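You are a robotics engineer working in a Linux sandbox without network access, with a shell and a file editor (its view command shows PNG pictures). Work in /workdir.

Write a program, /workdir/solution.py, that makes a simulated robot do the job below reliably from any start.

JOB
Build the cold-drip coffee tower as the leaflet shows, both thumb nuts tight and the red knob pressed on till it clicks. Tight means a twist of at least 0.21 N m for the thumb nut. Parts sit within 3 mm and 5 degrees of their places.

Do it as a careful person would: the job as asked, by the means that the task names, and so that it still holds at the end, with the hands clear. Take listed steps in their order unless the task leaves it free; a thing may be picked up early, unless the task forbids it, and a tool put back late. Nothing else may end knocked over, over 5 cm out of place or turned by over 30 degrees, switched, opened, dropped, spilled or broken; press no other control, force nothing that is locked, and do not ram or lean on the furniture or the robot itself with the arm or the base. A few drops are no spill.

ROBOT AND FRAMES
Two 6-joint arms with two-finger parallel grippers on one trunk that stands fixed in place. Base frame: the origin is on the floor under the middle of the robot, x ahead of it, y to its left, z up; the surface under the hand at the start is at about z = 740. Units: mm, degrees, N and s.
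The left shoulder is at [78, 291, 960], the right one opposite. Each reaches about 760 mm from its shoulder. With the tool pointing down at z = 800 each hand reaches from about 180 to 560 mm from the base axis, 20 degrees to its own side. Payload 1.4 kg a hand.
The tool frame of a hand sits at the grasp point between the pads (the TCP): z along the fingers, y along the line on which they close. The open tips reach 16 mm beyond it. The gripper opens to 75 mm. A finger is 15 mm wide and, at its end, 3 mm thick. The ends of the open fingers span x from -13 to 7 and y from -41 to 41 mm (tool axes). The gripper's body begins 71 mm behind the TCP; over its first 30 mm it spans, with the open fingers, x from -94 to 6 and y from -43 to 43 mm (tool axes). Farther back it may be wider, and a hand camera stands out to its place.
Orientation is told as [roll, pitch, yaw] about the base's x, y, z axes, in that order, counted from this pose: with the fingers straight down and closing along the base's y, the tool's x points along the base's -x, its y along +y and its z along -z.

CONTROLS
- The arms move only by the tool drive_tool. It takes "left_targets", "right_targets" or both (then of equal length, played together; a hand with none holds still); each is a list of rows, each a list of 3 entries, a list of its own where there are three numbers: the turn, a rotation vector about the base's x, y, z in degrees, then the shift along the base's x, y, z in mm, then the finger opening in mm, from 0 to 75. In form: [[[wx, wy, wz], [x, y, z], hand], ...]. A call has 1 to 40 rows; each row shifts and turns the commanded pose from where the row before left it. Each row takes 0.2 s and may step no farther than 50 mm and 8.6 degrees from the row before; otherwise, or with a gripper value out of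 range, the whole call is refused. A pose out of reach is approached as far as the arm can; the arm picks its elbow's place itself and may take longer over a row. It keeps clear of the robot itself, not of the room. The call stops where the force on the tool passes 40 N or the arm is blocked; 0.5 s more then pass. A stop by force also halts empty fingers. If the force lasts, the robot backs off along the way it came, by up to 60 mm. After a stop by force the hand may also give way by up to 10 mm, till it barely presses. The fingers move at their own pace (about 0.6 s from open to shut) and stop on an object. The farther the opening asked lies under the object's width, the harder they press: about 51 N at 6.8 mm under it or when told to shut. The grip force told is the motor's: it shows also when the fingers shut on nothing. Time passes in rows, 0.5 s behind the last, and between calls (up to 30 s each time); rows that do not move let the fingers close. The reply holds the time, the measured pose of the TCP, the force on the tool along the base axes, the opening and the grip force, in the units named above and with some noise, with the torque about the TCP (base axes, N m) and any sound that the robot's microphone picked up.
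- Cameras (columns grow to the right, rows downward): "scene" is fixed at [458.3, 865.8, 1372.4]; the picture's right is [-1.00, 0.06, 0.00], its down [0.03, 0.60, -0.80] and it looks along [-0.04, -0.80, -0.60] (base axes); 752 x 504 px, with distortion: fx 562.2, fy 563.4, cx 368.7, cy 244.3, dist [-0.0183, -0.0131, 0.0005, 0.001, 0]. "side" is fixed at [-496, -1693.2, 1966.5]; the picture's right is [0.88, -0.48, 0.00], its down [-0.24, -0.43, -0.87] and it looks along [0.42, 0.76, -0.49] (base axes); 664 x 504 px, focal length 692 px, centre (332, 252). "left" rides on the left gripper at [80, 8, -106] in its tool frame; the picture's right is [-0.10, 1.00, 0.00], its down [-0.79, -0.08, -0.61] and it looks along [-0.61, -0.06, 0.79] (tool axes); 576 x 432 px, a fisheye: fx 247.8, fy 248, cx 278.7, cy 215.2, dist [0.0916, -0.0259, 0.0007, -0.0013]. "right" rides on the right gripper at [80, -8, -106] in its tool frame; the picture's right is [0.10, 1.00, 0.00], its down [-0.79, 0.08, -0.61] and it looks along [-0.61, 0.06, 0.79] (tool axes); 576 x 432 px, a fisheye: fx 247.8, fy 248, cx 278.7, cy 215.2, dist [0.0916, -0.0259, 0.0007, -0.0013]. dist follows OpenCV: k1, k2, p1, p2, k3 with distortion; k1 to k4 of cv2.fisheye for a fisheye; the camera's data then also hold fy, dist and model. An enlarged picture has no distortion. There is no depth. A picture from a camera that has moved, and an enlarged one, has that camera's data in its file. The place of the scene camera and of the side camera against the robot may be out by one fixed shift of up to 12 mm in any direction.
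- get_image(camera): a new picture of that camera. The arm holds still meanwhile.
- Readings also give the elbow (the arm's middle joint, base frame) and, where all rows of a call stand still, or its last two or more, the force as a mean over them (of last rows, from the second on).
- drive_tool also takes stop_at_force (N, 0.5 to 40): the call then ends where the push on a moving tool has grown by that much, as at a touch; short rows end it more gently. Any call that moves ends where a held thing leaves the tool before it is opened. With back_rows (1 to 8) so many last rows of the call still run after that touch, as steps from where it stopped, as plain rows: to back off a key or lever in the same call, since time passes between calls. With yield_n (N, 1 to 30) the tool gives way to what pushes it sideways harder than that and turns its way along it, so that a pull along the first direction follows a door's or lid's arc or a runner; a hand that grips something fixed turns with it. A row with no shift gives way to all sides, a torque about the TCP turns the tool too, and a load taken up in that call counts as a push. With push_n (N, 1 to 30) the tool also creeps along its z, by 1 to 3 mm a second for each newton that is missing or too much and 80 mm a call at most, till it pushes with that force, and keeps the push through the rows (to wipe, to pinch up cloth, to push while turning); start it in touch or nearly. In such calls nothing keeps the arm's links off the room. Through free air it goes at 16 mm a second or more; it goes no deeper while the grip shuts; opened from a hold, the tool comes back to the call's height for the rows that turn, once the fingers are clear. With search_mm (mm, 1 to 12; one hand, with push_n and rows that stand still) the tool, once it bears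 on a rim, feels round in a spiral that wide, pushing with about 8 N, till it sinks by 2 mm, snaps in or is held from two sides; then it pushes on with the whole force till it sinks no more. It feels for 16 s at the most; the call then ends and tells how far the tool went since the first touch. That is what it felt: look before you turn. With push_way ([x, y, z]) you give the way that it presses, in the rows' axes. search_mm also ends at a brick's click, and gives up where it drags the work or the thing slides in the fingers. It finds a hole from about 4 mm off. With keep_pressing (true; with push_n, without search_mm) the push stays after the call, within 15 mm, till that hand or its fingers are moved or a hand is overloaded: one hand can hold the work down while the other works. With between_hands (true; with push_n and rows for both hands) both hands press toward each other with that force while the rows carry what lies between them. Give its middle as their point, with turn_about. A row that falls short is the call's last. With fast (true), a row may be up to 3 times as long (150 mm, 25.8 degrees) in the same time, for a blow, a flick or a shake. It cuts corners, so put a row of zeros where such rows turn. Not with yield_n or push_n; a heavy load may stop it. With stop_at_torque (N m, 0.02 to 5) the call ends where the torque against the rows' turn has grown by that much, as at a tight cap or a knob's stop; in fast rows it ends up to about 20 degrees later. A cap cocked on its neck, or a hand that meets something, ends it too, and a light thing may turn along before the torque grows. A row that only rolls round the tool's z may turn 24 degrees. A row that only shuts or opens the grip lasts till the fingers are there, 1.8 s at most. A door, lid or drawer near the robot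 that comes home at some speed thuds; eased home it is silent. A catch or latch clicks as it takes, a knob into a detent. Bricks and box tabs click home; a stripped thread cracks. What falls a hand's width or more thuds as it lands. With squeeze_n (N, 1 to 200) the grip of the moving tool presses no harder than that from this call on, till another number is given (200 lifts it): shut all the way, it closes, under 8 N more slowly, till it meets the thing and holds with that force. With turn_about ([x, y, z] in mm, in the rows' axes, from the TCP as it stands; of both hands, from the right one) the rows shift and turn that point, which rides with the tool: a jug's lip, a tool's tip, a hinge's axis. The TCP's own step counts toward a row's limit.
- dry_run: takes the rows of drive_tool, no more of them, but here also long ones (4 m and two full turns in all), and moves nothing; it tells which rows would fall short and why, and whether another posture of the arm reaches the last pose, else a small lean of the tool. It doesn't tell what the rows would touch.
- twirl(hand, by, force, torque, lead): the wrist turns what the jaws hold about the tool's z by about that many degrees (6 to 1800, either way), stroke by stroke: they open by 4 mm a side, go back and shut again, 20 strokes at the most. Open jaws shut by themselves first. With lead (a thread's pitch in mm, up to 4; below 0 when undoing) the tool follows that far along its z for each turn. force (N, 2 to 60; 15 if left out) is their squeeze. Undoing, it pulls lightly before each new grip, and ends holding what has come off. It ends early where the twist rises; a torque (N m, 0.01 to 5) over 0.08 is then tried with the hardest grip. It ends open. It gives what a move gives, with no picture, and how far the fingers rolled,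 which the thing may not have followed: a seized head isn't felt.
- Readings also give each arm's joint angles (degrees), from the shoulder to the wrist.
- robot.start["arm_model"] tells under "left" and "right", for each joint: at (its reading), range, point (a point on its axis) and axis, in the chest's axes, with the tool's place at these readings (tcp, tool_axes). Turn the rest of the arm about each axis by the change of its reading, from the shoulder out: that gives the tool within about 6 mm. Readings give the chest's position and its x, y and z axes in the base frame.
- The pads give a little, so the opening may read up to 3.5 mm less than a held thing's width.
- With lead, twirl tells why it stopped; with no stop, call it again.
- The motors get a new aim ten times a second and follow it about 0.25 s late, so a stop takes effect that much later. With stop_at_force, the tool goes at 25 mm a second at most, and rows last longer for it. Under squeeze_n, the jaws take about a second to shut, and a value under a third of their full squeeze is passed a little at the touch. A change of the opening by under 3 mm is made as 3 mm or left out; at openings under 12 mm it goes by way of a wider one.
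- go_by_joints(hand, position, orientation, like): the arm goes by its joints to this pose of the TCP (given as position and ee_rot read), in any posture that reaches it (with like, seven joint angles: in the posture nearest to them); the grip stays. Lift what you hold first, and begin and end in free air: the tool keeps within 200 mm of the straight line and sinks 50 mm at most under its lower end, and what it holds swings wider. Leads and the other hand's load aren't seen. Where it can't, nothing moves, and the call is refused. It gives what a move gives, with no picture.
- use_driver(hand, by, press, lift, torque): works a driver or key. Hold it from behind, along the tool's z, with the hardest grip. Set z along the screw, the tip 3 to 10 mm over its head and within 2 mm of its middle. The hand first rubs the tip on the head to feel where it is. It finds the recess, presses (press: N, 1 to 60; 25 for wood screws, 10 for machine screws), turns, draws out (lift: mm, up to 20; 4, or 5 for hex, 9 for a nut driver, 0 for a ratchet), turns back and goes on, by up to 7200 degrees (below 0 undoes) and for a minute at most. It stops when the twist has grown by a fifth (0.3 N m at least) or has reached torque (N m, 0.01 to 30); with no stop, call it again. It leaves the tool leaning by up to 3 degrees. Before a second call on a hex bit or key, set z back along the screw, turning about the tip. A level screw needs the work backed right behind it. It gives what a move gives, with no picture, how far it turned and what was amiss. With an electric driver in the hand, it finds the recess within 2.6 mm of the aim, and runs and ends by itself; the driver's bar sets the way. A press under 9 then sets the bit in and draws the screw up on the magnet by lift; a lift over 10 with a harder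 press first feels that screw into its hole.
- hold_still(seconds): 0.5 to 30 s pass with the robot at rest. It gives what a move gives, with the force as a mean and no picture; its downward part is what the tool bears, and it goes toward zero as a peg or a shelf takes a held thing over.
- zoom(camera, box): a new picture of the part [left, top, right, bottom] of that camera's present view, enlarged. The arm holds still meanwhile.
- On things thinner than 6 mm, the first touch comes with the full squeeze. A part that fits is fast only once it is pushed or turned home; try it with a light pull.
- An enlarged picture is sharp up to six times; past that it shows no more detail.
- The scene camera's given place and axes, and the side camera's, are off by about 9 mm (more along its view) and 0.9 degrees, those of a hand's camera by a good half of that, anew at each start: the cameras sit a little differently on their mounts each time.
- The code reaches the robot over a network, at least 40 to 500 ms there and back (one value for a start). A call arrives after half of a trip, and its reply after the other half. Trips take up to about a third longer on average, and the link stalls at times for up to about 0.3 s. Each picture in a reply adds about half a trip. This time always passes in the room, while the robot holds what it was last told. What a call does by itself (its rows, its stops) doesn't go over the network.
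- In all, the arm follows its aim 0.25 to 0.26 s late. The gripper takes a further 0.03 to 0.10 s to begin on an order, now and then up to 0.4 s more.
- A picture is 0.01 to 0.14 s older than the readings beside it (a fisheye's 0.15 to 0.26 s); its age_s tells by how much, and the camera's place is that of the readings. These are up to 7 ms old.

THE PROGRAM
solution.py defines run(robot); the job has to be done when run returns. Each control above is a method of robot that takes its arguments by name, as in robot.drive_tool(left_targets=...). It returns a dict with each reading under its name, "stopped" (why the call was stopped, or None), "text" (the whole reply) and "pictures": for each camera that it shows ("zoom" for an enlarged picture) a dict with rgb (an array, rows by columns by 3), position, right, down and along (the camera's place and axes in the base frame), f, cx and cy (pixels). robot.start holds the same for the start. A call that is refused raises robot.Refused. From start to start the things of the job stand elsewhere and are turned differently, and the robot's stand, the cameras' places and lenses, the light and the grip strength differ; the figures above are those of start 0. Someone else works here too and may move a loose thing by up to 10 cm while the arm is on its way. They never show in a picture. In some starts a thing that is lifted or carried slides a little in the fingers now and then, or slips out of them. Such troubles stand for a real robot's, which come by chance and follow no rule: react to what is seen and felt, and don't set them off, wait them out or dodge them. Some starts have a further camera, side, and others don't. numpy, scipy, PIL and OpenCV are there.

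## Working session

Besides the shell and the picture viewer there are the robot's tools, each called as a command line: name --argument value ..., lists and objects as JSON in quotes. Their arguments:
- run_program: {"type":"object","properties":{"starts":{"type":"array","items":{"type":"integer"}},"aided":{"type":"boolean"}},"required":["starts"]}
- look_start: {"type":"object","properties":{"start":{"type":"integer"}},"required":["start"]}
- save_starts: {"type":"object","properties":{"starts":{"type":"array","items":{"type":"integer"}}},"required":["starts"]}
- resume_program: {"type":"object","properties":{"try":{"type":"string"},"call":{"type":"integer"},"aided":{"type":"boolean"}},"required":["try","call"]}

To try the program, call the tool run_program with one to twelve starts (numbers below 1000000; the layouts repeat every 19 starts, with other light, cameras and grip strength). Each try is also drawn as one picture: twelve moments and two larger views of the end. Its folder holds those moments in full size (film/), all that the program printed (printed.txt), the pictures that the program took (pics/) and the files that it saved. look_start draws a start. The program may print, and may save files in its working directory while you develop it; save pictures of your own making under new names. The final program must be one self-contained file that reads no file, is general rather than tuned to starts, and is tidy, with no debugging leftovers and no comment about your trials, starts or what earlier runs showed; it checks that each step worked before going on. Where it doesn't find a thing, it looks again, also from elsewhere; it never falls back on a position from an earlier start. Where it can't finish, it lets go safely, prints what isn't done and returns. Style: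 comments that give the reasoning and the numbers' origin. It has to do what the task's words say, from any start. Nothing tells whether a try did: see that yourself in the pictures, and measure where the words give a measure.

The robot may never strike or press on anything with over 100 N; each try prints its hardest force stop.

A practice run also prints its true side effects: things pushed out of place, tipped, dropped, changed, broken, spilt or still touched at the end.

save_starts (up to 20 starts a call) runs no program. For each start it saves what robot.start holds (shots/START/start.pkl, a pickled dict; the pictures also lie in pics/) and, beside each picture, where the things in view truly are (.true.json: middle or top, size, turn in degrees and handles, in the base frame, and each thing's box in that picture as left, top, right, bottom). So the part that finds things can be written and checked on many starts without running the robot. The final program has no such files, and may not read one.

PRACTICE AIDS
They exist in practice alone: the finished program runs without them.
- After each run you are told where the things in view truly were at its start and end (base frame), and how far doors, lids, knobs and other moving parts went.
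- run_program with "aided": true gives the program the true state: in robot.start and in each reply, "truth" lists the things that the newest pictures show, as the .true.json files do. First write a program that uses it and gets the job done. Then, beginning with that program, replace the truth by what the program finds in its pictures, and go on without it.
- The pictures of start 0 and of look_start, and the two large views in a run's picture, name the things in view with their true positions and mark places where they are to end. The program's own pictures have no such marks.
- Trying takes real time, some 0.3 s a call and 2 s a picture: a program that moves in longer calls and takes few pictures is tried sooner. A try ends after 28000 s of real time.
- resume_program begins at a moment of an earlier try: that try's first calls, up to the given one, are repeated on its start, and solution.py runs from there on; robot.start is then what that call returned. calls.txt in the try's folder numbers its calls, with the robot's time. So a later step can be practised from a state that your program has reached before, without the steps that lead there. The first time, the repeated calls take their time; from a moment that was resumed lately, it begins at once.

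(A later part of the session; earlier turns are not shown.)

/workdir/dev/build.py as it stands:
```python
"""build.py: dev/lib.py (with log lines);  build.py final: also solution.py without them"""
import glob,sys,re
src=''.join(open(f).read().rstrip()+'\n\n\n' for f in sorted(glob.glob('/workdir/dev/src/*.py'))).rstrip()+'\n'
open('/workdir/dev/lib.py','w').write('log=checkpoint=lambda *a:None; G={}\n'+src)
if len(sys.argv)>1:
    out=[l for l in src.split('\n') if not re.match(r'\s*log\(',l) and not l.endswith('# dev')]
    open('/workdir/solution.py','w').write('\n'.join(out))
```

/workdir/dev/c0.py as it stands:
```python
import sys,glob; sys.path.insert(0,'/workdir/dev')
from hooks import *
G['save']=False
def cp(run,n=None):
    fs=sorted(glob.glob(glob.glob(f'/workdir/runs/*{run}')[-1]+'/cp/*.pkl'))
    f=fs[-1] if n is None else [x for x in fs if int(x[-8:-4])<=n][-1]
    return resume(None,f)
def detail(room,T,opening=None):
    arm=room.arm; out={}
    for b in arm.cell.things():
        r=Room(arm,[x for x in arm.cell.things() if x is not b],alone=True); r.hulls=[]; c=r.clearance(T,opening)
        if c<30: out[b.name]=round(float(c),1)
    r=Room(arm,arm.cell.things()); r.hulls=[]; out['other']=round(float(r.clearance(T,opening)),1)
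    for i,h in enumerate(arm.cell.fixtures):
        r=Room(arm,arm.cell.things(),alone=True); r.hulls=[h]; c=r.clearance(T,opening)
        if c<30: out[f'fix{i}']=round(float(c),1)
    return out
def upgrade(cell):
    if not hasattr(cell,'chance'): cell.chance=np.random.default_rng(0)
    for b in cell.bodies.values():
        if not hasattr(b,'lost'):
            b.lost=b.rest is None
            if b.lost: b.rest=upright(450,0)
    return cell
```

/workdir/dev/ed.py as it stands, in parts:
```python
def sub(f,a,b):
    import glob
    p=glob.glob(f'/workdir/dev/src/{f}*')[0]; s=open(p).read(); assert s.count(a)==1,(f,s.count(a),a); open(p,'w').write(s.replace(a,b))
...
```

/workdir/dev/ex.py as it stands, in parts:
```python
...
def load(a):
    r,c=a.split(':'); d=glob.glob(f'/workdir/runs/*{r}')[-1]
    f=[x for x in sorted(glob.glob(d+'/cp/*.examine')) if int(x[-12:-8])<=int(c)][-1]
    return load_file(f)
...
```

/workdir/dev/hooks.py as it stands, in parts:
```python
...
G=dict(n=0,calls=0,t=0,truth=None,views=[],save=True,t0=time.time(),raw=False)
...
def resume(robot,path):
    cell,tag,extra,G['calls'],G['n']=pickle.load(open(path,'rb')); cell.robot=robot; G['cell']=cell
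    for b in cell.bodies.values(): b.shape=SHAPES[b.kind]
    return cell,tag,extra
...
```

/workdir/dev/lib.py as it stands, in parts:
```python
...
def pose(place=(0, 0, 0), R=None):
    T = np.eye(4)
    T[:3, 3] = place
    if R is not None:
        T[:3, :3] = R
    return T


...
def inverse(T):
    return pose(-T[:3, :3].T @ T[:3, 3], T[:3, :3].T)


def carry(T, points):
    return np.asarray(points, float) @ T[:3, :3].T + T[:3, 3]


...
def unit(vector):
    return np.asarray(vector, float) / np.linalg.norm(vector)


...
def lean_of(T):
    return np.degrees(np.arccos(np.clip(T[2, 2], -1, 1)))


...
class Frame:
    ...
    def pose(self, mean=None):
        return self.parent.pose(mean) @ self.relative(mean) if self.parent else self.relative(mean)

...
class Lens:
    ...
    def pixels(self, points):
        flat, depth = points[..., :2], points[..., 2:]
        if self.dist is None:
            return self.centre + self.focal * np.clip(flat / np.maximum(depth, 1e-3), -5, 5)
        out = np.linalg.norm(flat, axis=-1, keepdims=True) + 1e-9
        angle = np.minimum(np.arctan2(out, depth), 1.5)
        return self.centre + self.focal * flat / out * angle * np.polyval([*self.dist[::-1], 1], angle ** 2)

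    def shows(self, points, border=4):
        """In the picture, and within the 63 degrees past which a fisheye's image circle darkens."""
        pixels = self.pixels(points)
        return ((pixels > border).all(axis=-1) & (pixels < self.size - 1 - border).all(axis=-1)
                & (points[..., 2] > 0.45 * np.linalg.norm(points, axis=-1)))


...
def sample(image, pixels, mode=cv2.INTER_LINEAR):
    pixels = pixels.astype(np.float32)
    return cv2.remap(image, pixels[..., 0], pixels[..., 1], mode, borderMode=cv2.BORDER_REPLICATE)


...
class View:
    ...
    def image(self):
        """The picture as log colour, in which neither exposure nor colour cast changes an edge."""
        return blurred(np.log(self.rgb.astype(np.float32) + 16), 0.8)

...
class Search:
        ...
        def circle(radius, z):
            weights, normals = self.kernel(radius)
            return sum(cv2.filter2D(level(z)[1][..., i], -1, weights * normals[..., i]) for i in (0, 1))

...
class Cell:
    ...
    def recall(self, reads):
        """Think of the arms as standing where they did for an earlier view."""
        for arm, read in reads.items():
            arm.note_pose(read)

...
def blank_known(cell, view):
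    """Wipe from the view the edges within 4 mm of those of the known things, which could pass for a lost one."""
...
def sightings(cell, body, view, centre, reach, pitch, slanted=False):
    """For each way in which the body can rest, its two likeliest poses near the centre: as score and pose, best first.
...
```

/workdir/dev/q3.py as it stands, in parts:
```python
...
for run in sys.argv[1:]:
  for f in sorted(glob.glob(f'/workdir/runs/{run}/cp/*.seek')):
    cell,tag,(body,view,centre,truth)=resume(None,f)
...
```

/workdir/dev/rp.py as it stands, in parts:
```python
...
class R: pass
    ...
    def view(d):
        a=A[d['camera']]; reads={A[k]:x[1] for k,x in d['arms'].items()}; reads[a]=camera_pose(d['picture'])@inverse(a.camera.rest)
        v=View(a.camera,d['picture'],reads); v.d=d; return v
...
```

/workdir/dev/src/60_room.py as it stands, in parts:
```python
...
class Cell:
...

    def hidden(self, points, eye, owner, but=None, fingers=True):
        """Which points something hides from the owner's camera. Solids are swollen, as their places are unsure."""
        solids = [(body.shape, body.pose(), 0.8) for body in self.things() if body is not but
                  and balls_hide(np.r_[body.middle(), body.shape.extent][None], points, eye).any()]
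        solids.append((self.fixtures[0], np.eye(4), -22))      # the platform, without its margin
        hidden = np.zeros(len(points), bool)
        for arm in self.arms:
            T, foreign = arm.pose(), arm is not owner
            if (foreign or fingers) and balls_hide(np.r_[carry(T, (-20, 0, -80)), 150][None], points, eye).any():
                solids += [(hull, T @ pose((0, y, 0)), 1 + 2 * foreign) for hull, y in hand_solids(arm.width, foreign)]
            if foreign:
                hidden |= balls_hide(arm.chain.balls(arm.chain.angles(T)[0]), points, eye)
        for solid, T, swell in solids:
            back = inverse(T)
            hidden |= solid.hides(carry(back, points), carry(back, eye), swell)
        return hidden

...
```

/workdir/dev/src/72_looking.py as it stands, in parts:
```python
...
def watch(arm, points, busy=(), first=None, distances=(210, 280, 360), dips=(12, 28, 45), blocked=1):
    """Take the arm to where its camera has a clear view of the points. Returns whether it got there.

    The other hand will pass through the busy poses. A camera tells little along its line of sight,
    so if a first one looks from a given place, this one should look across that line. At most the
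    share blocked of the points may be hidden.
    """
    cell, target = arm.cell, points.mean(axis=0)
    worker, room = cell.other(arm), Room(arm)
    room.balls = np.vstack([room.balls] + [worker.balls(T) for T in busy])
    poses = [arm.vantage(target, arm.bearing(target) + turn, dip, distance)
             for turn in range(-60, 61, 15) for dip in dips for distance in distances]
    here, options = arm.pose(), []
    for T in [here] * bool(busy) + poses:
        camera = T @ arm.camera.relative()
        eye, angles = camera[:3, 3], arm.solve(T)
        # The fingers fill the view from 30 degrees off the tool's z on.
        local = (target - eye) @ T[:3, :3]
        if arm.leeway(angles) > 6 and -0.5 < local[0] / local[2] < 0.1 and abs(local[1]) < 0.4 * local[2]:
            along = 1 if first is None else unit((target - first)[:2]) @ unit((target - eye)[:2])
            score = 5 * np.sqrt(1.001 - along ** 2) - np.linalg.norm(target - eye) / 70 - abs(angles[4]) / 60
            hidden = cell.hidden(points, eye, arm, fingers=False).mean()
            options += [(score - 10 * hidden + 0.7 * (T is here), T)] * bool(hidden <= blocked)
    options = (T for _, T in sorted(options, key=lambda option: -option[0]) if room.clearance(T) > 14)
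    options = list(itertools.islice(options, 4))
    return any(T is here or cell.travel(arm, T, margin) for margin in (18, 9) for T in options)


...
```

View /workdir/pics/m.png

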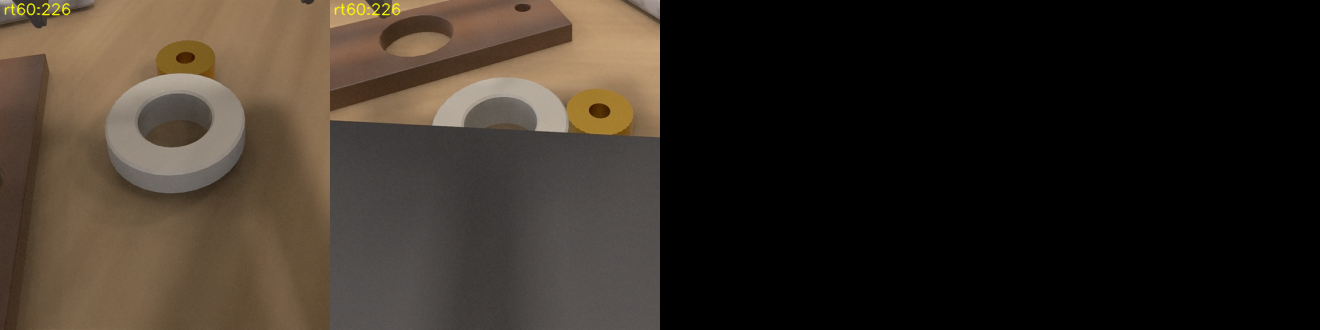

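```bash
cd /workdir/dev; sed -n 1,110p src/60_room.py; grep -n "class Hull" -A42 src/10_geometry.py
```

```text
# ---------------------------------------------------------------------------
# Keeping clear. The controller guards only the robot itself, so every move is
# checked against the things on the table.
# ---------------------------------------------------------------------------

class Room:
    """What one arm has to keep clear of, as things stand now."""

    def __init__(self, arm, ignore=(), alone=False):
        self.arm, cell = arm, arm.cell
        self.hulls = cell.fixtures
        things = [body for body in cell.things() if body not in ignore and body.parent is not arm]
        balls = [body.balls() for body in things] + [np.array([(0, 0, 0, 0)])]
        if not alone:
            balls.append(cell.other(arm).balls())
        self.balls = np.vstack(balls)

    def clearance(self, T, opening=None, load=None):
        """The least gap between the arm at T and anything else; load gives balls in tool axes."""
        opening = self.arm.opening if opening is None else opening
        links = self.arm.chain.balls(self.arm.chain.angles(T)[0])
        near = carry_balls(inverse(T), np.vstack([self.balls, links[:4]]))
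        near = near[np.linalg.norm(near[:, :3] - (0, 0, -50), axis=1) < 220 + near[:, 3]]
        gaps = [hand_gap(opening, near), ball_gap(links[2:], self.balls)]
        own = hand_balls(opening)
        if load is not None:
            gaps.append(ball_gap(load, near))
            own = np.vstack([own, load])
        own = np.vstack([carry_balls(T, own), links[5:]])
        gaps += [(hull.distance(own[:, :3]) - own[:, 3]).min() for hull in self.hulls]
        return min(*gaps, (own[:, 2] - own[:, 3]).min() - TABLE)

    def rate(self, poses, opening=None, load=None):
        """The least clearance over these poses, or minus infinity if the arm cannot reach one."""
        if any(self.arm.leeway(self.arm.solve(T)) < 4 for T in poses):
            return -np.inf
        return min(self.clearance(T, opening, load) for T in poses)

    def route(self, goal, margin):
        """Joint angles from here to the goal's, found on a road map that is checked only where used."""
        arm = self.arm
        load = arm.held.balls(arm.held.relative()) if arm.held else None
        ends = np.array([arm.angles, goal])
        weight = np.array([6, 5, 5, 4, 3, 2])       # about the mm that a degree of each joint moves the hand

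        def spare(angles):
            """Clearance beyond what is asked, which is less than the margin only near a tight end."""
            away = np.maximum(np.linalg.norm((ends - angles) * weight, axis=1) - 100, 0)
            asked = np.min(tight + 0.2 * away, initial=margin)
            return self.clearance(arm.tool(angles), load=load) - asked

        def free(a, b):
            count = int(np.linalg.norm((b - a) * weight) / (0.8 * margin)) + 2
            return all(spare(angles) > 0 for angles in chance.permutation(np.linspace(a, b, count)))

        tight = np.array([self.clearance(arm.tool(angles), load=load) - 1.5 for angles in ends])
        chance = arm.cell.chance
        nodes, checked = list(ends), {}
        lifts = [arm.solve(shifted(T, way * length)) for T in map(arm.tool, ends)
                 for way in (np.array([0, 0, 1]), -T[:3, 2]) for length in (40, 90, 160, 230)]
        for count in (0, 0, 60, 200):
            guesses = [ends[0] + chance.random() * (ends[1] - ends[0]) + chance.normal((0, -12, 0, 0, 0, 0), 20)
                       for _ in range(count)] or lifts * bool(checked)
            nodes += [angles for angles in guesses if arm.leeway(angles) > 4 and spare(angles) > 0]
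            cost = cdist(np.array(nodes) * weight, np.array(nodes) * weight) + 40
            for _ in range(80):
                for (i, j), passable in checked.items():
                    cost[i, j] = cost[j, i] = cost[i, j] if passable else np.inf
                length, before = dijkstra(cost, indices=1, return_predecessors=True)
                if np.isinf(length[0]):
                    break
                way = [0]
                while way[-1] != 1:
                    way.append(before[way[-1]])
                for i, j in itertools.pairwise(way):
                    if (i, j) not in checked:
                        checked[i, j] = free(nodes[i], nodes[j])
                    if not checked[i, j]:
                        break
                else:
                    return [nodes[i] for i in way]
        return None


def ball_gap(these, those):
    return (cdist(these[:, :3], those[:, :3]) - these[:, 3:] - those[:, 3]).min(initial=60)


# ---------------------------------------------------------------------------
# The robot as a whole
# ---------------------------------------------------------------------------

class Cell:
    """The robot with its cameras, and what is known of the things round it."""

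    def __init__(self, robot):
        self.robot, self.belief = robot, Belief()
        self.arms = [Arm(self, "left"), Arm(self, "right")]
        self.bounds = self.site = None
        self.sounds, self.chance = [], np.random.default_rng(0)
        self.bodies = {name: Body(self.belief, name) for name in ("leaflet", "rack", "base", *STEPS)}
        # The robot's platform, mast and arm columns, with most of the 20 mm that its controller keeps from them.
        self.fixtures = [Hull(rectangle(-120, 177, -450, 450, 760, 870)), Hull(rectangle(-100, 0, -50, 50, 850, 1600))]
        self.fixtures += [Hull(np.vstack([ring(65, z) for z in (850, 1020)]) + (60, y, 0)) for y in (-300, 300)]

    def other(self, arm):
        return self.arms[arm is self.arms[0]]

    def things(self):
        """The bodies whose place is known."""
118:class Hull:
119-    """A convex solid, kept as its bounding planes."""
120-
121-    def __init__(self, corners):
122-        self.hull = ConvexHull(corners)
123-        self.planes = np.unique(self.hull.equations.round(5), axis=0)
124-
125-    def skin(self, step):
126-        """Its corners, and points about step mm apart on the edges of its triangles."""
127-        corners = self.hull.points
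128-        points = list(corners[self.hull.vertices])
129-        for i, j in {tuple(sorted(pair)) for face in self.hull.simplices for pair in itertools.combinations(face, 2)}:
130-            for point in np.linspace(corners[i], corners[j], int(np.linalg.norm(corners[i] - corners[j]) / step) + 2):
131-                if cdist([point], points).min() > 0.7 * step:
132-                    points.append(point)
133-        return np.array(points)
134-
135-    def distance(self, points):
136-        """Negative inside; never more than the true distance outside."""
137-        return (points @ self.planes[:, :3].T + self.planes[:, 3]).max(axis=-1)
138-
139-    def hides(self, points, eye, swell):
140-        """Which sight lines from the points to the eye pass through the swollen solid."""
141-        start = points @ self.planes[:, :3].T + self.planes[:, 3] - swell
142-        slope = (eye - points) @ self.planes[:, :3].T
143-        slope[np.abs(slope) < 1e-9] = 1e-9
144-        enter = np.where(slope < 0, -start / slope, 0).max(axis=1)
145-        leave = np.where(slope > 0, -start / slope, 1).min(axis=1)
146-        return np.maximum(enter, 0) < np.minimum(leave, 1)
147-
148-
149-class Tube:
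150-    """An upright hollow cylinder on the x axis of its part."""
151-
152-    def __init__(self, bore, radius, z0, z1, x=0.0):
153-        self.bore, self.radius, self.z0, self.z1, self.x = bore, radius, z0, z1, x
154-        self.middle = (z0 + z1) / 2
155-
156-    def hides(self, points, eye, swell):
157-        way = eye - points
158-        way[np.abs(way) < 1e-9] = 1e-9
159-        ends = (np.array([[self.z0 - swell], [self.z1 + swell]]) - points[:, 2]) / way[:, 2]
160-        first, last = np.maximum(ends.min(axis=0), 0), np.minimum(ends.max(axis=0), 1)
```

```bash
cd /workdir/dev; cat > pf.py <<'E'
from ex import *
G['verbose']=0
A=[];B=[]
for a in ['046_start60:226','045_start62:201','045_start62:225','045_start62:205','045_start62:209','045_start62:216','045_start62:221','045_start65:95']:
    cell,body,views,centre,truth=load(a)
    for v in views:
        cell.recall(v.reads); C=v.camera.pose(); eye=C[:3,3]
        if eye[0]>150: continue
        im=v.rgb.astype(float); h,w=im.shape[:2]
        # scan along true x at several y for the platform edge, at z=850
        out=[]
        for dy in (-15,0,15):
            xs=np.arange(100,220,.25); P=np.c_[xs,np.zeros_like(xs),np.full_like(xs,850)]
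            t=(850-eye[2])/(centre[2]-eye[2]); P[:,1]=eye[1]+(centre[1]-eye[1])*(xs-eye[0])/(centre[0]-eye[0])+dy*.3
            L=carry(inverse(C),P); ok=v.lens.shows(L,2)
            if ok.sum()<20: continue
            px=v.lens.pixels(L[ok]); c=sample(v.image(),px); warm=c[:,0]-c[:,2]; br=c.mean(1)
            plat=(np.abs(warm)<.08)&(br<4.75)
            if plat[:8].all() and not plat.all(): out.append(xs[ok][np.argmin(plat)])
        if out: print(a,eye.round(),out); x=np.median(out); d=unit(np.array([x-eye[0],850-eye[2]])); n=np.array([-d[1],d[0]]); A.append(n); B.append(n@(x,850))
print(np.linalg.lstsq(np.array(A),np.array(B),rcond=None)[0])
E
python3 pf.py
```

```text
Traceback (most recent call last):
  File "/workdir/dev/pf.py", line 17, in <module>
    px=v.lens.pixels(L[ok]); c=sample(v.image(),px); warm=c[:,0]-c[:,2]; br=c.mean(1)
                                                                 ~^^^^^
IndexError: index 2 is out of bounds for axis 1 with size 1
```

```bash
cd /workdir/dev; sed -i 's/c=sample(v.image(),px);/c=sample(v.image(),px[None].astype(np.float32))[0];/' pf.py; python3 pf.py
```

```text
045_start62:225 [ 71. 196. 938.] [np.float64(113.25), np.float64(122.75), np.float64(122.0)]
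045_start62:216 [110.  67. 969.] [np.float64(174.75), np.float64(171.0), np.float64(165.25)]
[559.88  89.42]
```

```bash
cd /workdir/dev; cat > pf.py <<'E'
from ex import *
G['verbose']=0
ims=[]
for a in ['046_start60:226','045_start62:201','045_start62:225','045_start62:205','045_start62:209','045_start62:216','045_start62:221','045_start65:95']:
    cell,body,views,centre,truth=load(a)
    for v in views:
        cell.recall(v.reads); C=v.camera.pose(); eye=C[:3,3]
        if eye[0]>170: continue
        im=(255*(v.rgb/255.)**.6).astype(np.uint8)[...,::-1].copy()
        for x in range(100,200,10):
            P=np.linspace((x,-450,850),(x,450,850),900); L=carry(inverse(C),P); ok=v.lens.shows(L)
            if ok.sum()>2:
                px=v.lens.pixels(L[ok]).astype(np.int32); cv2.polylines(im,[px],False,(0,255,0),1); cv2.putText(im,str(x),tuple(px[len(px)//2]),0,.7,(0,255,255),2)
        im=cv2.resize(im,(400,400)); cv2.putText(im,a[-6:]+str(eye.round()),(3,14),0,.5,(0,255,255),1); ims.append(im)
C=4; ims+=[np.zeros_like(ims[0])]*(-len(ims)%C)
cv2.imwrite('/workdir/pics/m.png',np.vstack([np.hstack(ims[i:i+C]) for i in range(0,len(ims),C)]))
E
python3 pf.py
```

```text
(no output)
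```

View /workdir/pics/m.png

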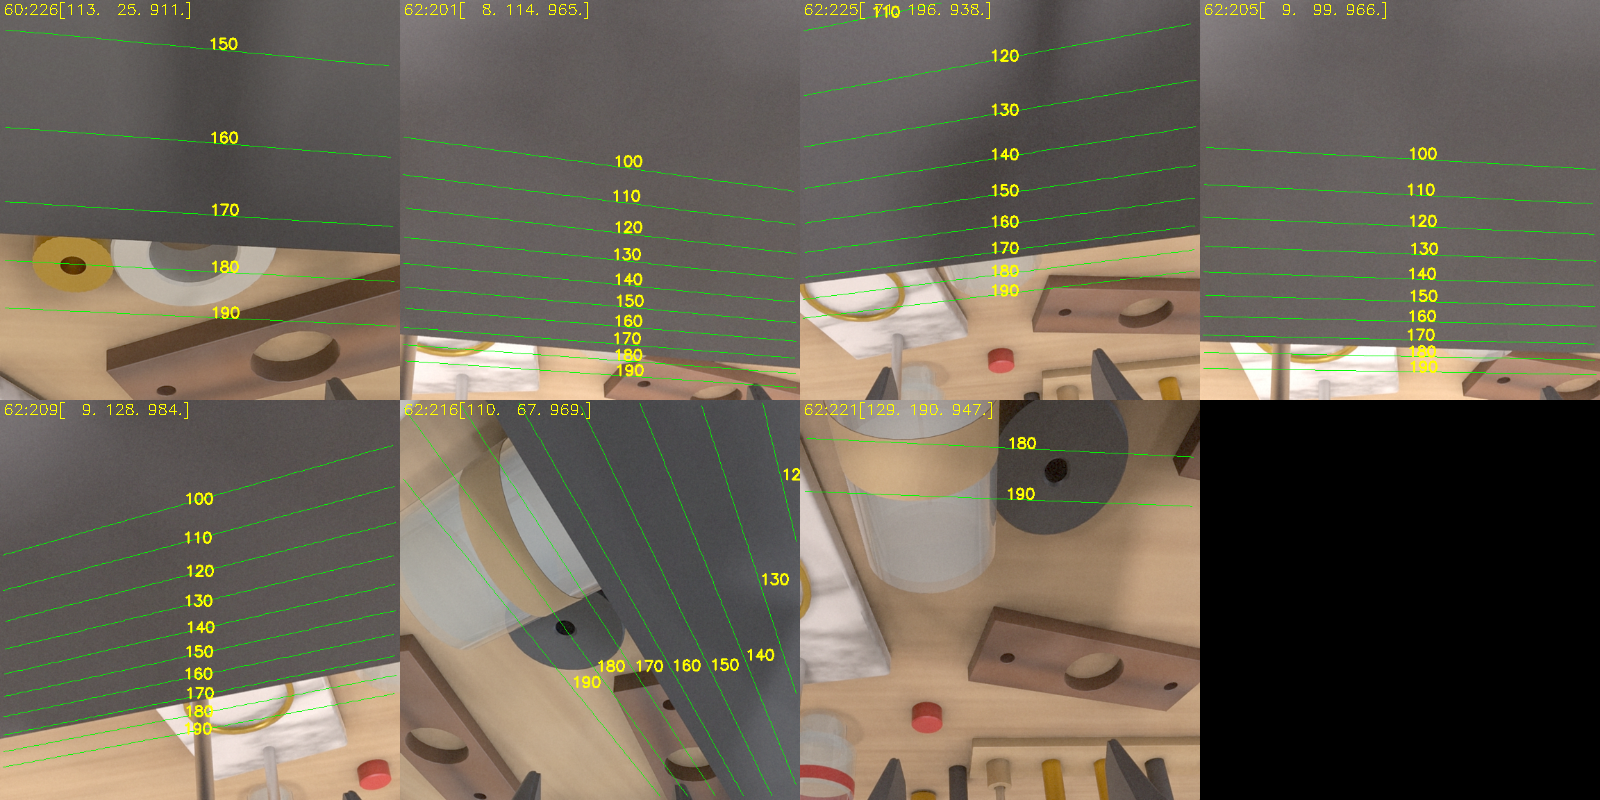

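```bash
cd /workdir/dev; python3 - <<'E'
from ed import *
sub('60_room.py','''    def hidden(self, points, eye, owner, but=None, fingers=True):
        """Which points something hides from the owner's camera. Solids are swollen, as their places are unsure."""
''','''    def hidden(self, points, eye, owner, but=None, planned=False):
        """Which points something hides from the owner's camera. Solids are swollen, as their places are unsure.

        A view that is only planned keeps well clear of the platform; in one that was taken it gets no margin.
        """
''')
sub('60_room.py',"solids.append((self.fixtures[0], np.eye(4), -22))      # the platform, without its margin","solids.append((self.fixtures[0], np.eye(4), 0 if planned else -22))")
sub('60_room.py',"if (foreign or fingers) and","if (foreign or not planned) and")
sub('72_looking.py',"fingers=False","planned=True")
E
grep -n "fingers=" src/*.py; for r in 200:213:290 201:50:125 203:206:285; do IFS=: read s a b <<< $r; echo == $s; W=110 ./lg.sh 046_start$s | awk -F'[][ ]' -v a=$a -v b=$b '$2>=a && $2<=b' | grep -E "sighting|TROUBLE|found" | head -12; done; ls ../runs/046_start200/cp | awk '$0>"0213" && $0<"0290"' | tr '\n' ' '
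```

```text
== 200
[219 r805] sighting lid [524.51 60.21 768. ] 90 0.17
[224 r819] sighting lid [311.33 83.2 768. ] 90 0.15
[228 r833] sighting lid [382.27 -5.61 768. ] 90 0.14
[232 r848] sighting lid [420.33 32.32 768. ] 90 0.13
[241 r876] sighting lid [216.01 -215.34 768. ] 90 0.22
[254 r910] sighting lid [605.26 -349.5 768. ] 90 0.28
[266 r933] sighting lid [216.25 274.38 768. ] 90 0.25
[287 r973] sighting lid [300.27 555.52 768. ] 90 0.24
[287 r973] TROUBLE lid test limit truth [([581.0, -50.0, 768.0], -179.0, 90)] base [([370.0, 101.0, 852.0], -7
== 201
[56 r300] sighting mesh [367.54 87.41 761.28] 126 0.17
[60 r318] sighting mesh [398.32 90.57 779.28] 126 0.14
[64 r343] sighting mesh [282.7 194.79 773.29] 126 0.12
[86 r424] sighting mesh [386.74 4.97 761.28] 126 0.23
[92 r444] sighting mesh [406.56 -12.91 761.28] 126 0.29
[99 r468] sighting mesh [777.81 -3.21 761.28] 126 0.25
[112 r491] sighting mesh [591.21 -371.17 761.28] 126 0.22
[120 r507] sighting mesh [760. -8. 767.5] 180 0.22
[120 r507] TROUBLE mesh test limit truth [([460.0, 545.0, 754.0], 60.0, 0)] base [([446.0, 27.0, 852.0], 154.0
[124 r513] sighting mesh [605.57 -370.52 761.28] 126 0.25
== 203
[213 r721] sighting carafe [596.79 -241.99 766.63] 72 0.18
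[217 r734] sighting carafe [584.99 -99.83 768.1 ] 90 0.18
[225 r766] sighting carafe [590.4 -338.85 766.63] 72 0.22
[248 r863] sighting carafe [732.27 -13.8 762.94] 55 0.33
[253 r877] sighting carafe [587.65 113.33 780.94] 55 0.27
[275 r961] sighting carafe [732.36 524.73 762.94] 55 0.27
[279 r971] sighting carafe [624.39 -17.26 768.1 ] 90 0.21
[283 r985] sighting carafe [476.98 -124.82 768.1 ] 90 0.21
[283 r985] TROUBLE carafe test limit truth [([450.0, -96.0, 767.0], 32.0, 90)] base [([527.0, 103.0, 852.0], 2
0215.pkl 0217.seek 0219.seek 0224.examine 0228.examine 0232.examine 0236.examine 0239.seek 0241.seek 0247.examine 0249.seek 0251.seek 0252.seek 0254.seek 0258.examine 0259.seek 0261.seek 0262.seek 0264.seek 0266.seek 0274.examine 0277.seek 0280.seek 0282.seek 0283.seek 0285.seek 0287.pkl 0287.seek 0289.seek 
```

```bash
cd /workdir/dev; python3 build.py; cat > sk.py <<'E'
"""sk.py RUN first last x y : wide sightings near a true place"""
from c0 import *
G['verbose']=0; ims=[]
args=[a.split(':') for a in sys.argv[1:]]
for r,a,b,x,y in args:
    d=glob.glob(f'/workdir/runs/*{r}')[-1]; P=np.array([float(x),float(y)])
    for f in sorted(glob.glob(d+'/cp/*.seek')):
        n=int(f[-9:-5])
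        if not int(a)<=n<=int(b): continue
        cell,tag,(body,view,centre,*_)=resume(None,f)
        if view is None or np.abs(centre[:2]-P).max()>135: continue
        cell.recall(view.reads); blank_known(cell,view)
        S=sightings(cell,body,view,centre,130,3)
        print(r,n,body.name,centre.round(),[(round(float(s),2),round(lean_of(T)),round(np.linalg.norm(carry(T,(0,0,body.shape.height/2))[:2]-P))) for s,T in S[:5]])
        im=(255*(view.rgb/255.)**.7).astype(np.uint8)[...,::-1].copy()
        p=view.lens.pixels(carry(inverse(view.camera.pose()),np.r_[P,765])); cv2.circle(im,p.astype(int),70,(0,255,0),1)
        im=cv2.resize(im[::-1,::-1],(400,400),interpolation=cv2.INTER_AREA); cv2.putText(im,f'{r[-3:]}:{n}',(3,14),0,.5,(0,255,255),1); ims.append(im)
C=4; ims+=[np.zeros_like(ims[0])]*(-len(ims)%C)
cv2.imwrite('/workdir/pics/m.png',np.vstack([np.hstack(ims[i:i+C]) for i in range(0,len(ims),C)]))
E
python3 sk.py 046_start200:213:286:581:-50 046_start201:50:120:460:545 046_start203:206:283:450:-96
```

```text
046_start200 239 lid [ 480. -100.  748.] [(0.19, 90, 117), (0.19, 90, 82), (0.12, 180, 13), (0.12, 0, 12), (0.08, 0, 28)]
046_start201 81 mesh [480. 490. 754.] [(0.18, 126, 81), (0.17, 126, 93), (0.09, 0, 84), (0.07, 0, 139), (0.06, 180, 103)]
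046_start203 211 carafe [ 463. -183.  777.] [(0.18, 55, 187), (0.16, 55, 143), (0.16, 72, 180), (0.16, 90, 146), (0.16, 90, 142)]
046_start203 213 carafe [ 463. -183.  777.] [(0.18, 72, 180), (0.18, 90, 146), (0.17, 55, 153), (0.17, 55, 178), (0.17, 72, 152)]
046_start203 223 carafe [ 480. -100.  777.] [(0.21, 90, 185), (0.21, 90, 7), (0.21, 55, 165), (0.19, 72, 169), (0.16, 72, 160)]
```

View /workdir/pics/m.png

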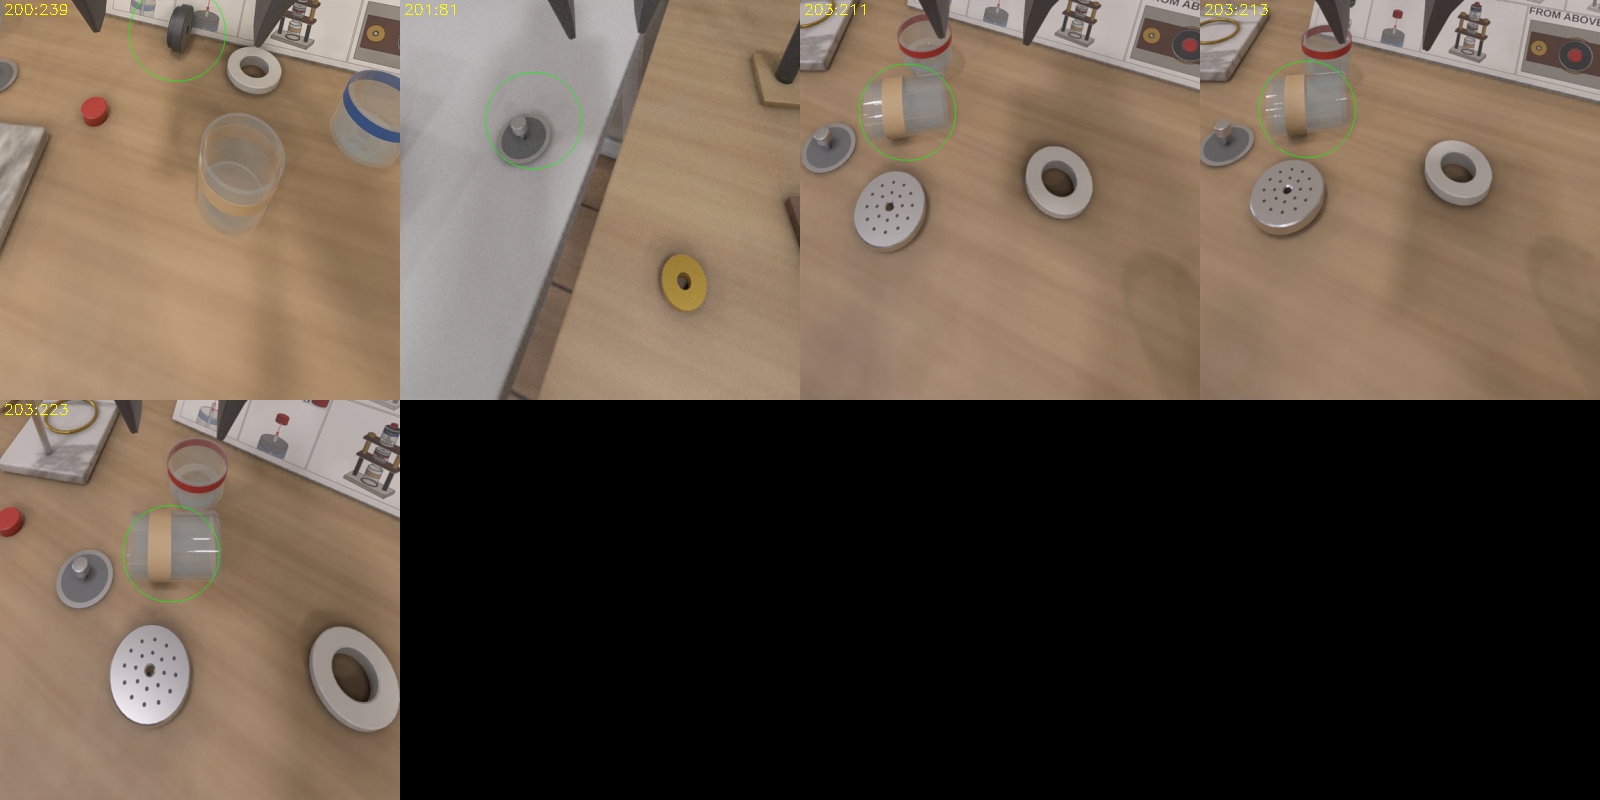

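```bash
cd /workdir/dev; grep -n "def distance" -B1 -A14 src/30_chain.py; grep -n "def slab_distance" -A6 src/*.py;  sed -n 200,292p src/70_plan.py | head -60; python3 ex.py -n 046_start62:112 046_start66:93 046_start65:163 046_start64:153; W=170 ./lg.sh 046_start62 | awk -F'[][ ]' '$2>=112' | grep -vE "examine|\] v " | head -30;  W=170 ./lg.sh 046_start65 | awk -F'[][ ]' '$2>=163' | grep -vE "examine|\] v " | head -30
```

```text
170-
171:    def distance(self, points):
172-        """How far points of the table (x, y) lie outside its footprint."""
173-        if self.shape.slab:
174-            return slab_distance(self.shape.slab, self.pose(), points)
175-        length = self.shape.height * np.sin(np.radians(lean_of(self.pose())))
176-        return slab_distance((length, 0), self.footing(), points) - self.shape.radius
177-
178-    def doubt(self, shift, turn, rise=0.0, tip=0.0):
179-        """The thing may have slid or turned on what it rests on; or it may rest higher, or tipped."""
180-        spread = np.kron(np.eye(2), self.pose()[:3, :3].T) * (shift, shift, rise, tip, tip, turn)
181-        self.belief.cov[np.ix_(self.slot, self.slot)] += spread @ spread.T
182-
183-    def doubt_grip(self, shift, turn):
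184-        """The thing may have slid in the plane of the pads that hold it, or swung between them."""
185-        hand = inverse(self.relative())
src/10_geometry.py:112:def slab_distance(size, T, points):
src/10_geometry.py-113-    """How far points (x, y) lie outside a level rectangle at the pose T."""
src/10_geometry.py-114-    local = np.abs((points - T[:2, 3]) @ T[:2, :2])
src/10_geometry.py-115-    return np.linalg.norm(np.maximum(local - np.divide(size[:2], 2), 0), axis=-1)
src/10_geometry.py-116-
src/10_geometry.py-117-
src/10_geometry.py-118-class Hull:
def tower_gap(site, points):
    """How far points of the table lie outside the ground that the tower and the low hands round it need."""
    return slab_distance((190, 150), site, points + (20, 0))


def free_spots(cell, body, near, avoid):
    """Poses on the top with room for the body and the fingers round it, roomy ones by the point near first.

    None is on the tower's ground, or within 20 mm of the base at a pose in avoid.
    """
    grid = np.stack(np.meshgrid(np.arange(240, 581, 20.0), np.arange(-460, 461, 20.0)), axis=-1).reshape(-1, 2)
    others = [other for other in cell.things()
              if other is not body and other.parent is None and other.kind != "leaflet"]
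    spots = []
    for yaw in (90, 60, 120, 30, 150, 0) if body.shape.slab else (0,):
        points = grid[:, None] + carry(upright(0, 0, yaw), body.shape.balls[:, :3])[:, :2]
        room = np.min([other.distance(points).min(axis=1) for other in others], axis=0)
        free = (room > 14) & (tower_gap(cell.site, points) > 10).all(axis=1) & cell.on_top(points, 20).all(axis=1)
        for T in avoid:
            free &= (slab_distance(SHAPES["base"].slab, T, points) > 20).all(axis=1)
        cost = np.linalg.norm((grid - near) / (1, 1.5), axis=1) - 3 * np.minimum(room, 45)
        spots += [(cost[i], upright(*grid[i], yaw)) for i in np.flatnonzero(free)]
    return [T for _, T in sorted(spots, key=lambda spot: spot[0])]


def fetch_plan(planner, avoid, finish):
    """A plan and a goal to bring the body to a free spot; finish, if given, has to find a plan from there."""
    start, rated = planner.body.pose(), []
    near = (420, 0 if finish else np.clip(start[1, 3], -200, 200))
    for order, goal in enumerate(free_spots(planner.cell, planner.body, near, avoid)[:300]):
        onward = finish(goal) if finish else Plan(0, *[None] * 4)
        plan = onward and planner.best(start, goal)
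        if plan:
            rated.append((plan.score + onward.score - 0.1 * order, plan, goal))
            if len(rated) == 8:
                break
    return max(rated, key=lambda each: each[0], default=(0, None, None))[1:]


def base_way(cell):
    """Poses that take the base to its site, turning it early or late so as to meet the fewest parts.

    Returns them, and the parts that have to give way first.
    """
    start, options = cell.bodies["base"].pose(), []
    turn = wrapped(yaw_of(cell.site) - yaw_of(start), 180)
    share = np.linspace(0, 1, int(max(gap(start, cell.site)[0] / 8, abs(turn) / 3)) + 2)
    for first, last in ((0, 1), (0.4, 1), (0, 0.6), (0.8, 1)):
        way = [upright(*(start + s * (cell.site - start))[:2, 3],
                       yaw_of(start) + turn * np.clip((s - first) / (last - first), 0, 1)) for s in share]
        cost, parts = 0, []
        for body in cell.things():
            if body.parent is None and body.kind != "base":
                points = carry(body.pose(), np.linspace((0, -210, 0), (0, 210, 0)) if body.kind == "leaflet"
                               else body.shape.balls[:, :3])[:, :2]
                gaps = [slab_distance(SHAPES["base"].slab, T, points).min() for T in way]
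                shortfall = min(14, gaps[0] - 1) - min(gaps)
                if body.kind in ("leaflet", "rack"):
                    cost += max(shortfall, 0)
                elif shortfall > 0 or tower_gap(cell.site, points).min() <= 0:
046_start62:112 long 2 [586.74 203.9  749.  ] [([586.0, 204.0, 748.0], 90), ([496.0, 396.0, 800.0], 0)]
046_start66:93 knob [250.5 174.  752. ] []
046_start65:163 long 1 [314.58 213.64 749.  ] [([553.0, 189.0, 800.0], 0), ([327.0, 206.0, 756.0], 81)]
046_start64:153 cup [444.33  84.57 768.4 ] [([399.0, 51.0, 768.0], 90)]
[112 r345] found long 2 [590.7 202.92 748.26] 91 truth [([586.0, 204.0, 748.0], -116.0, 90), ([496.0, 396.0, 800.0], -90.0, 0)] base [([289.0, 97.0, 852.0], 11.0, 0)]
[112 r349] relocate nut 2 [589.17 173.21] [420. 180.] 0.0 9.30 left (20, tip=4.5, (45), (-15))
[117 r356] take miss [1.08 -0.07 -8.64]
[118 r357] take miss [1.04 -0.66 -0.53]
[119 r358] take miss [-2.41 0.35 -0.73]
[121 r360] closed 26.5 [-2.06 -1.94 -3.12 0.66 -0.49 -0.34]
[127 r374] STOPPED drive_tool stopped in row 5 (left hand): the force on the tool changed by as much as was asked; the commanded pose now lies on the row's line, as far a
[127 r374] set down at [420.49 179.49 740.34] 1.04
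[130 r387] relocate carafe [516.2 154. ] [460. 100.] 0.0 26.77 left (25, tip=60, (-15), (-30))
[137 r396] take miss [-0.03 0.92 -6.95]
[138 r397] take miss [-0.08 -0.69 -0.97]
[139 r398] closed 54.0 [0.31 -0.69 0.92 0.15 -0.39 0.09]
[145 r409] STOPPED drive_tool stopped in row 6 (left hand): the force on the tool changed by as much as was asked; the commanded pose now lies on the row's line, as far a
[145 r409] set down at [461.07 100.45 740.65] 0.61
[148 r414] TROUBLE long 2 the long is out of reach truth [([586.0, 204.0, 748.0], -116.0, 90), ([496.0, 396.0, 800.0], -90.0, 0)] base [([289.0, 97.0, 852.0], 11.0, 0)]
[148 r414] CP long 2
[148 r416] TROUBLE long 2 the long is out of reach truth [([586.0, 204.0, 748.0], -116.0, 90), ([496.0, 396.0, 800.0], -90.0, 0)] base [([289.0, 97.0, 852.0], 11.0, 0)]
[148 r416] TROUBLE long 2 GIVEN UP truth [([586.0, 204.0, 748.0], -116.0, 90), ([496.0, 396.0, 800.0], -90.0, 0)] base [([289.0, 97.0, 852.0], 11.0, 0)]
[148 r416] USAGE cpu 71 MB 332
[163 r510] found long 1 [316.87 210.16 755.84] 82 truth [([553.0, 189.0, 800.0], -75.0, 0), ([327.0, 206.0, 756.0], -108.0, 81)] base [([307.0, -106.0, 852.0], -3.0, 0)]
[163 r510] pick up long 1 left 5, tip=(2.00), pad=(1.5, 0, 12), width=18, offset=(0, 0), turn=0) -22.05 0 0
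[170 r518] take miss [0.58 -0.27 -8.31]
[171 r518] take miss [1.54 -1.48 -0.83]
[172 r519] take miss [0.33 -0.12 0.89]
[173 r520] closed 16.1 [-0.29 0.02 -0.91 -0.24 -1.42 -0.08]
[174 r525] meeting [458.02 130.81 859.11] [-23.06 42.31 59.72 67.51 6.48 22.27] 68, tip=73 [64.93 53.64 73.27 -2.57 42.31 -82.79]
[177 r547] TROUBLE long 1 the right arm finds no way truth [([553.0, 189.0, 800.0], -75.0, 0), ([469.0, 129.0, 853.0], -137.0, 97)] base [([307.0, -106.0, 852.0], -3.0, 0
[177 r547] CP long 1
[177 r553] meeting [474.43 83.49 850.22] [-32.95 51.85 45.87 72.11 -7.56 28.6 ] 68, tip=73 [62.54 57.08 75.66 -16.48 52.45 -73.89]
[180 r584] TROUBLE long 1 the right arm finds no way truth [([553.0, 189.0, 800.0], -75.0, 0), ([484.0, 76.0, 843.0], -150.0, 91)] base [([307.0, -106.0, 852.0], -3.0, 0)
[180 r584] TROUBLE long 1 GIVEN UP truth [([553.0, 189.0, 800.0], -75.0, 0), ([484.0, 76.0, 843.0], -150.0, 91)] base [([307.0, -106.0, 852.0], -3.0, 0)]
[180 r584] USAGE cpu 86 MB 332
```

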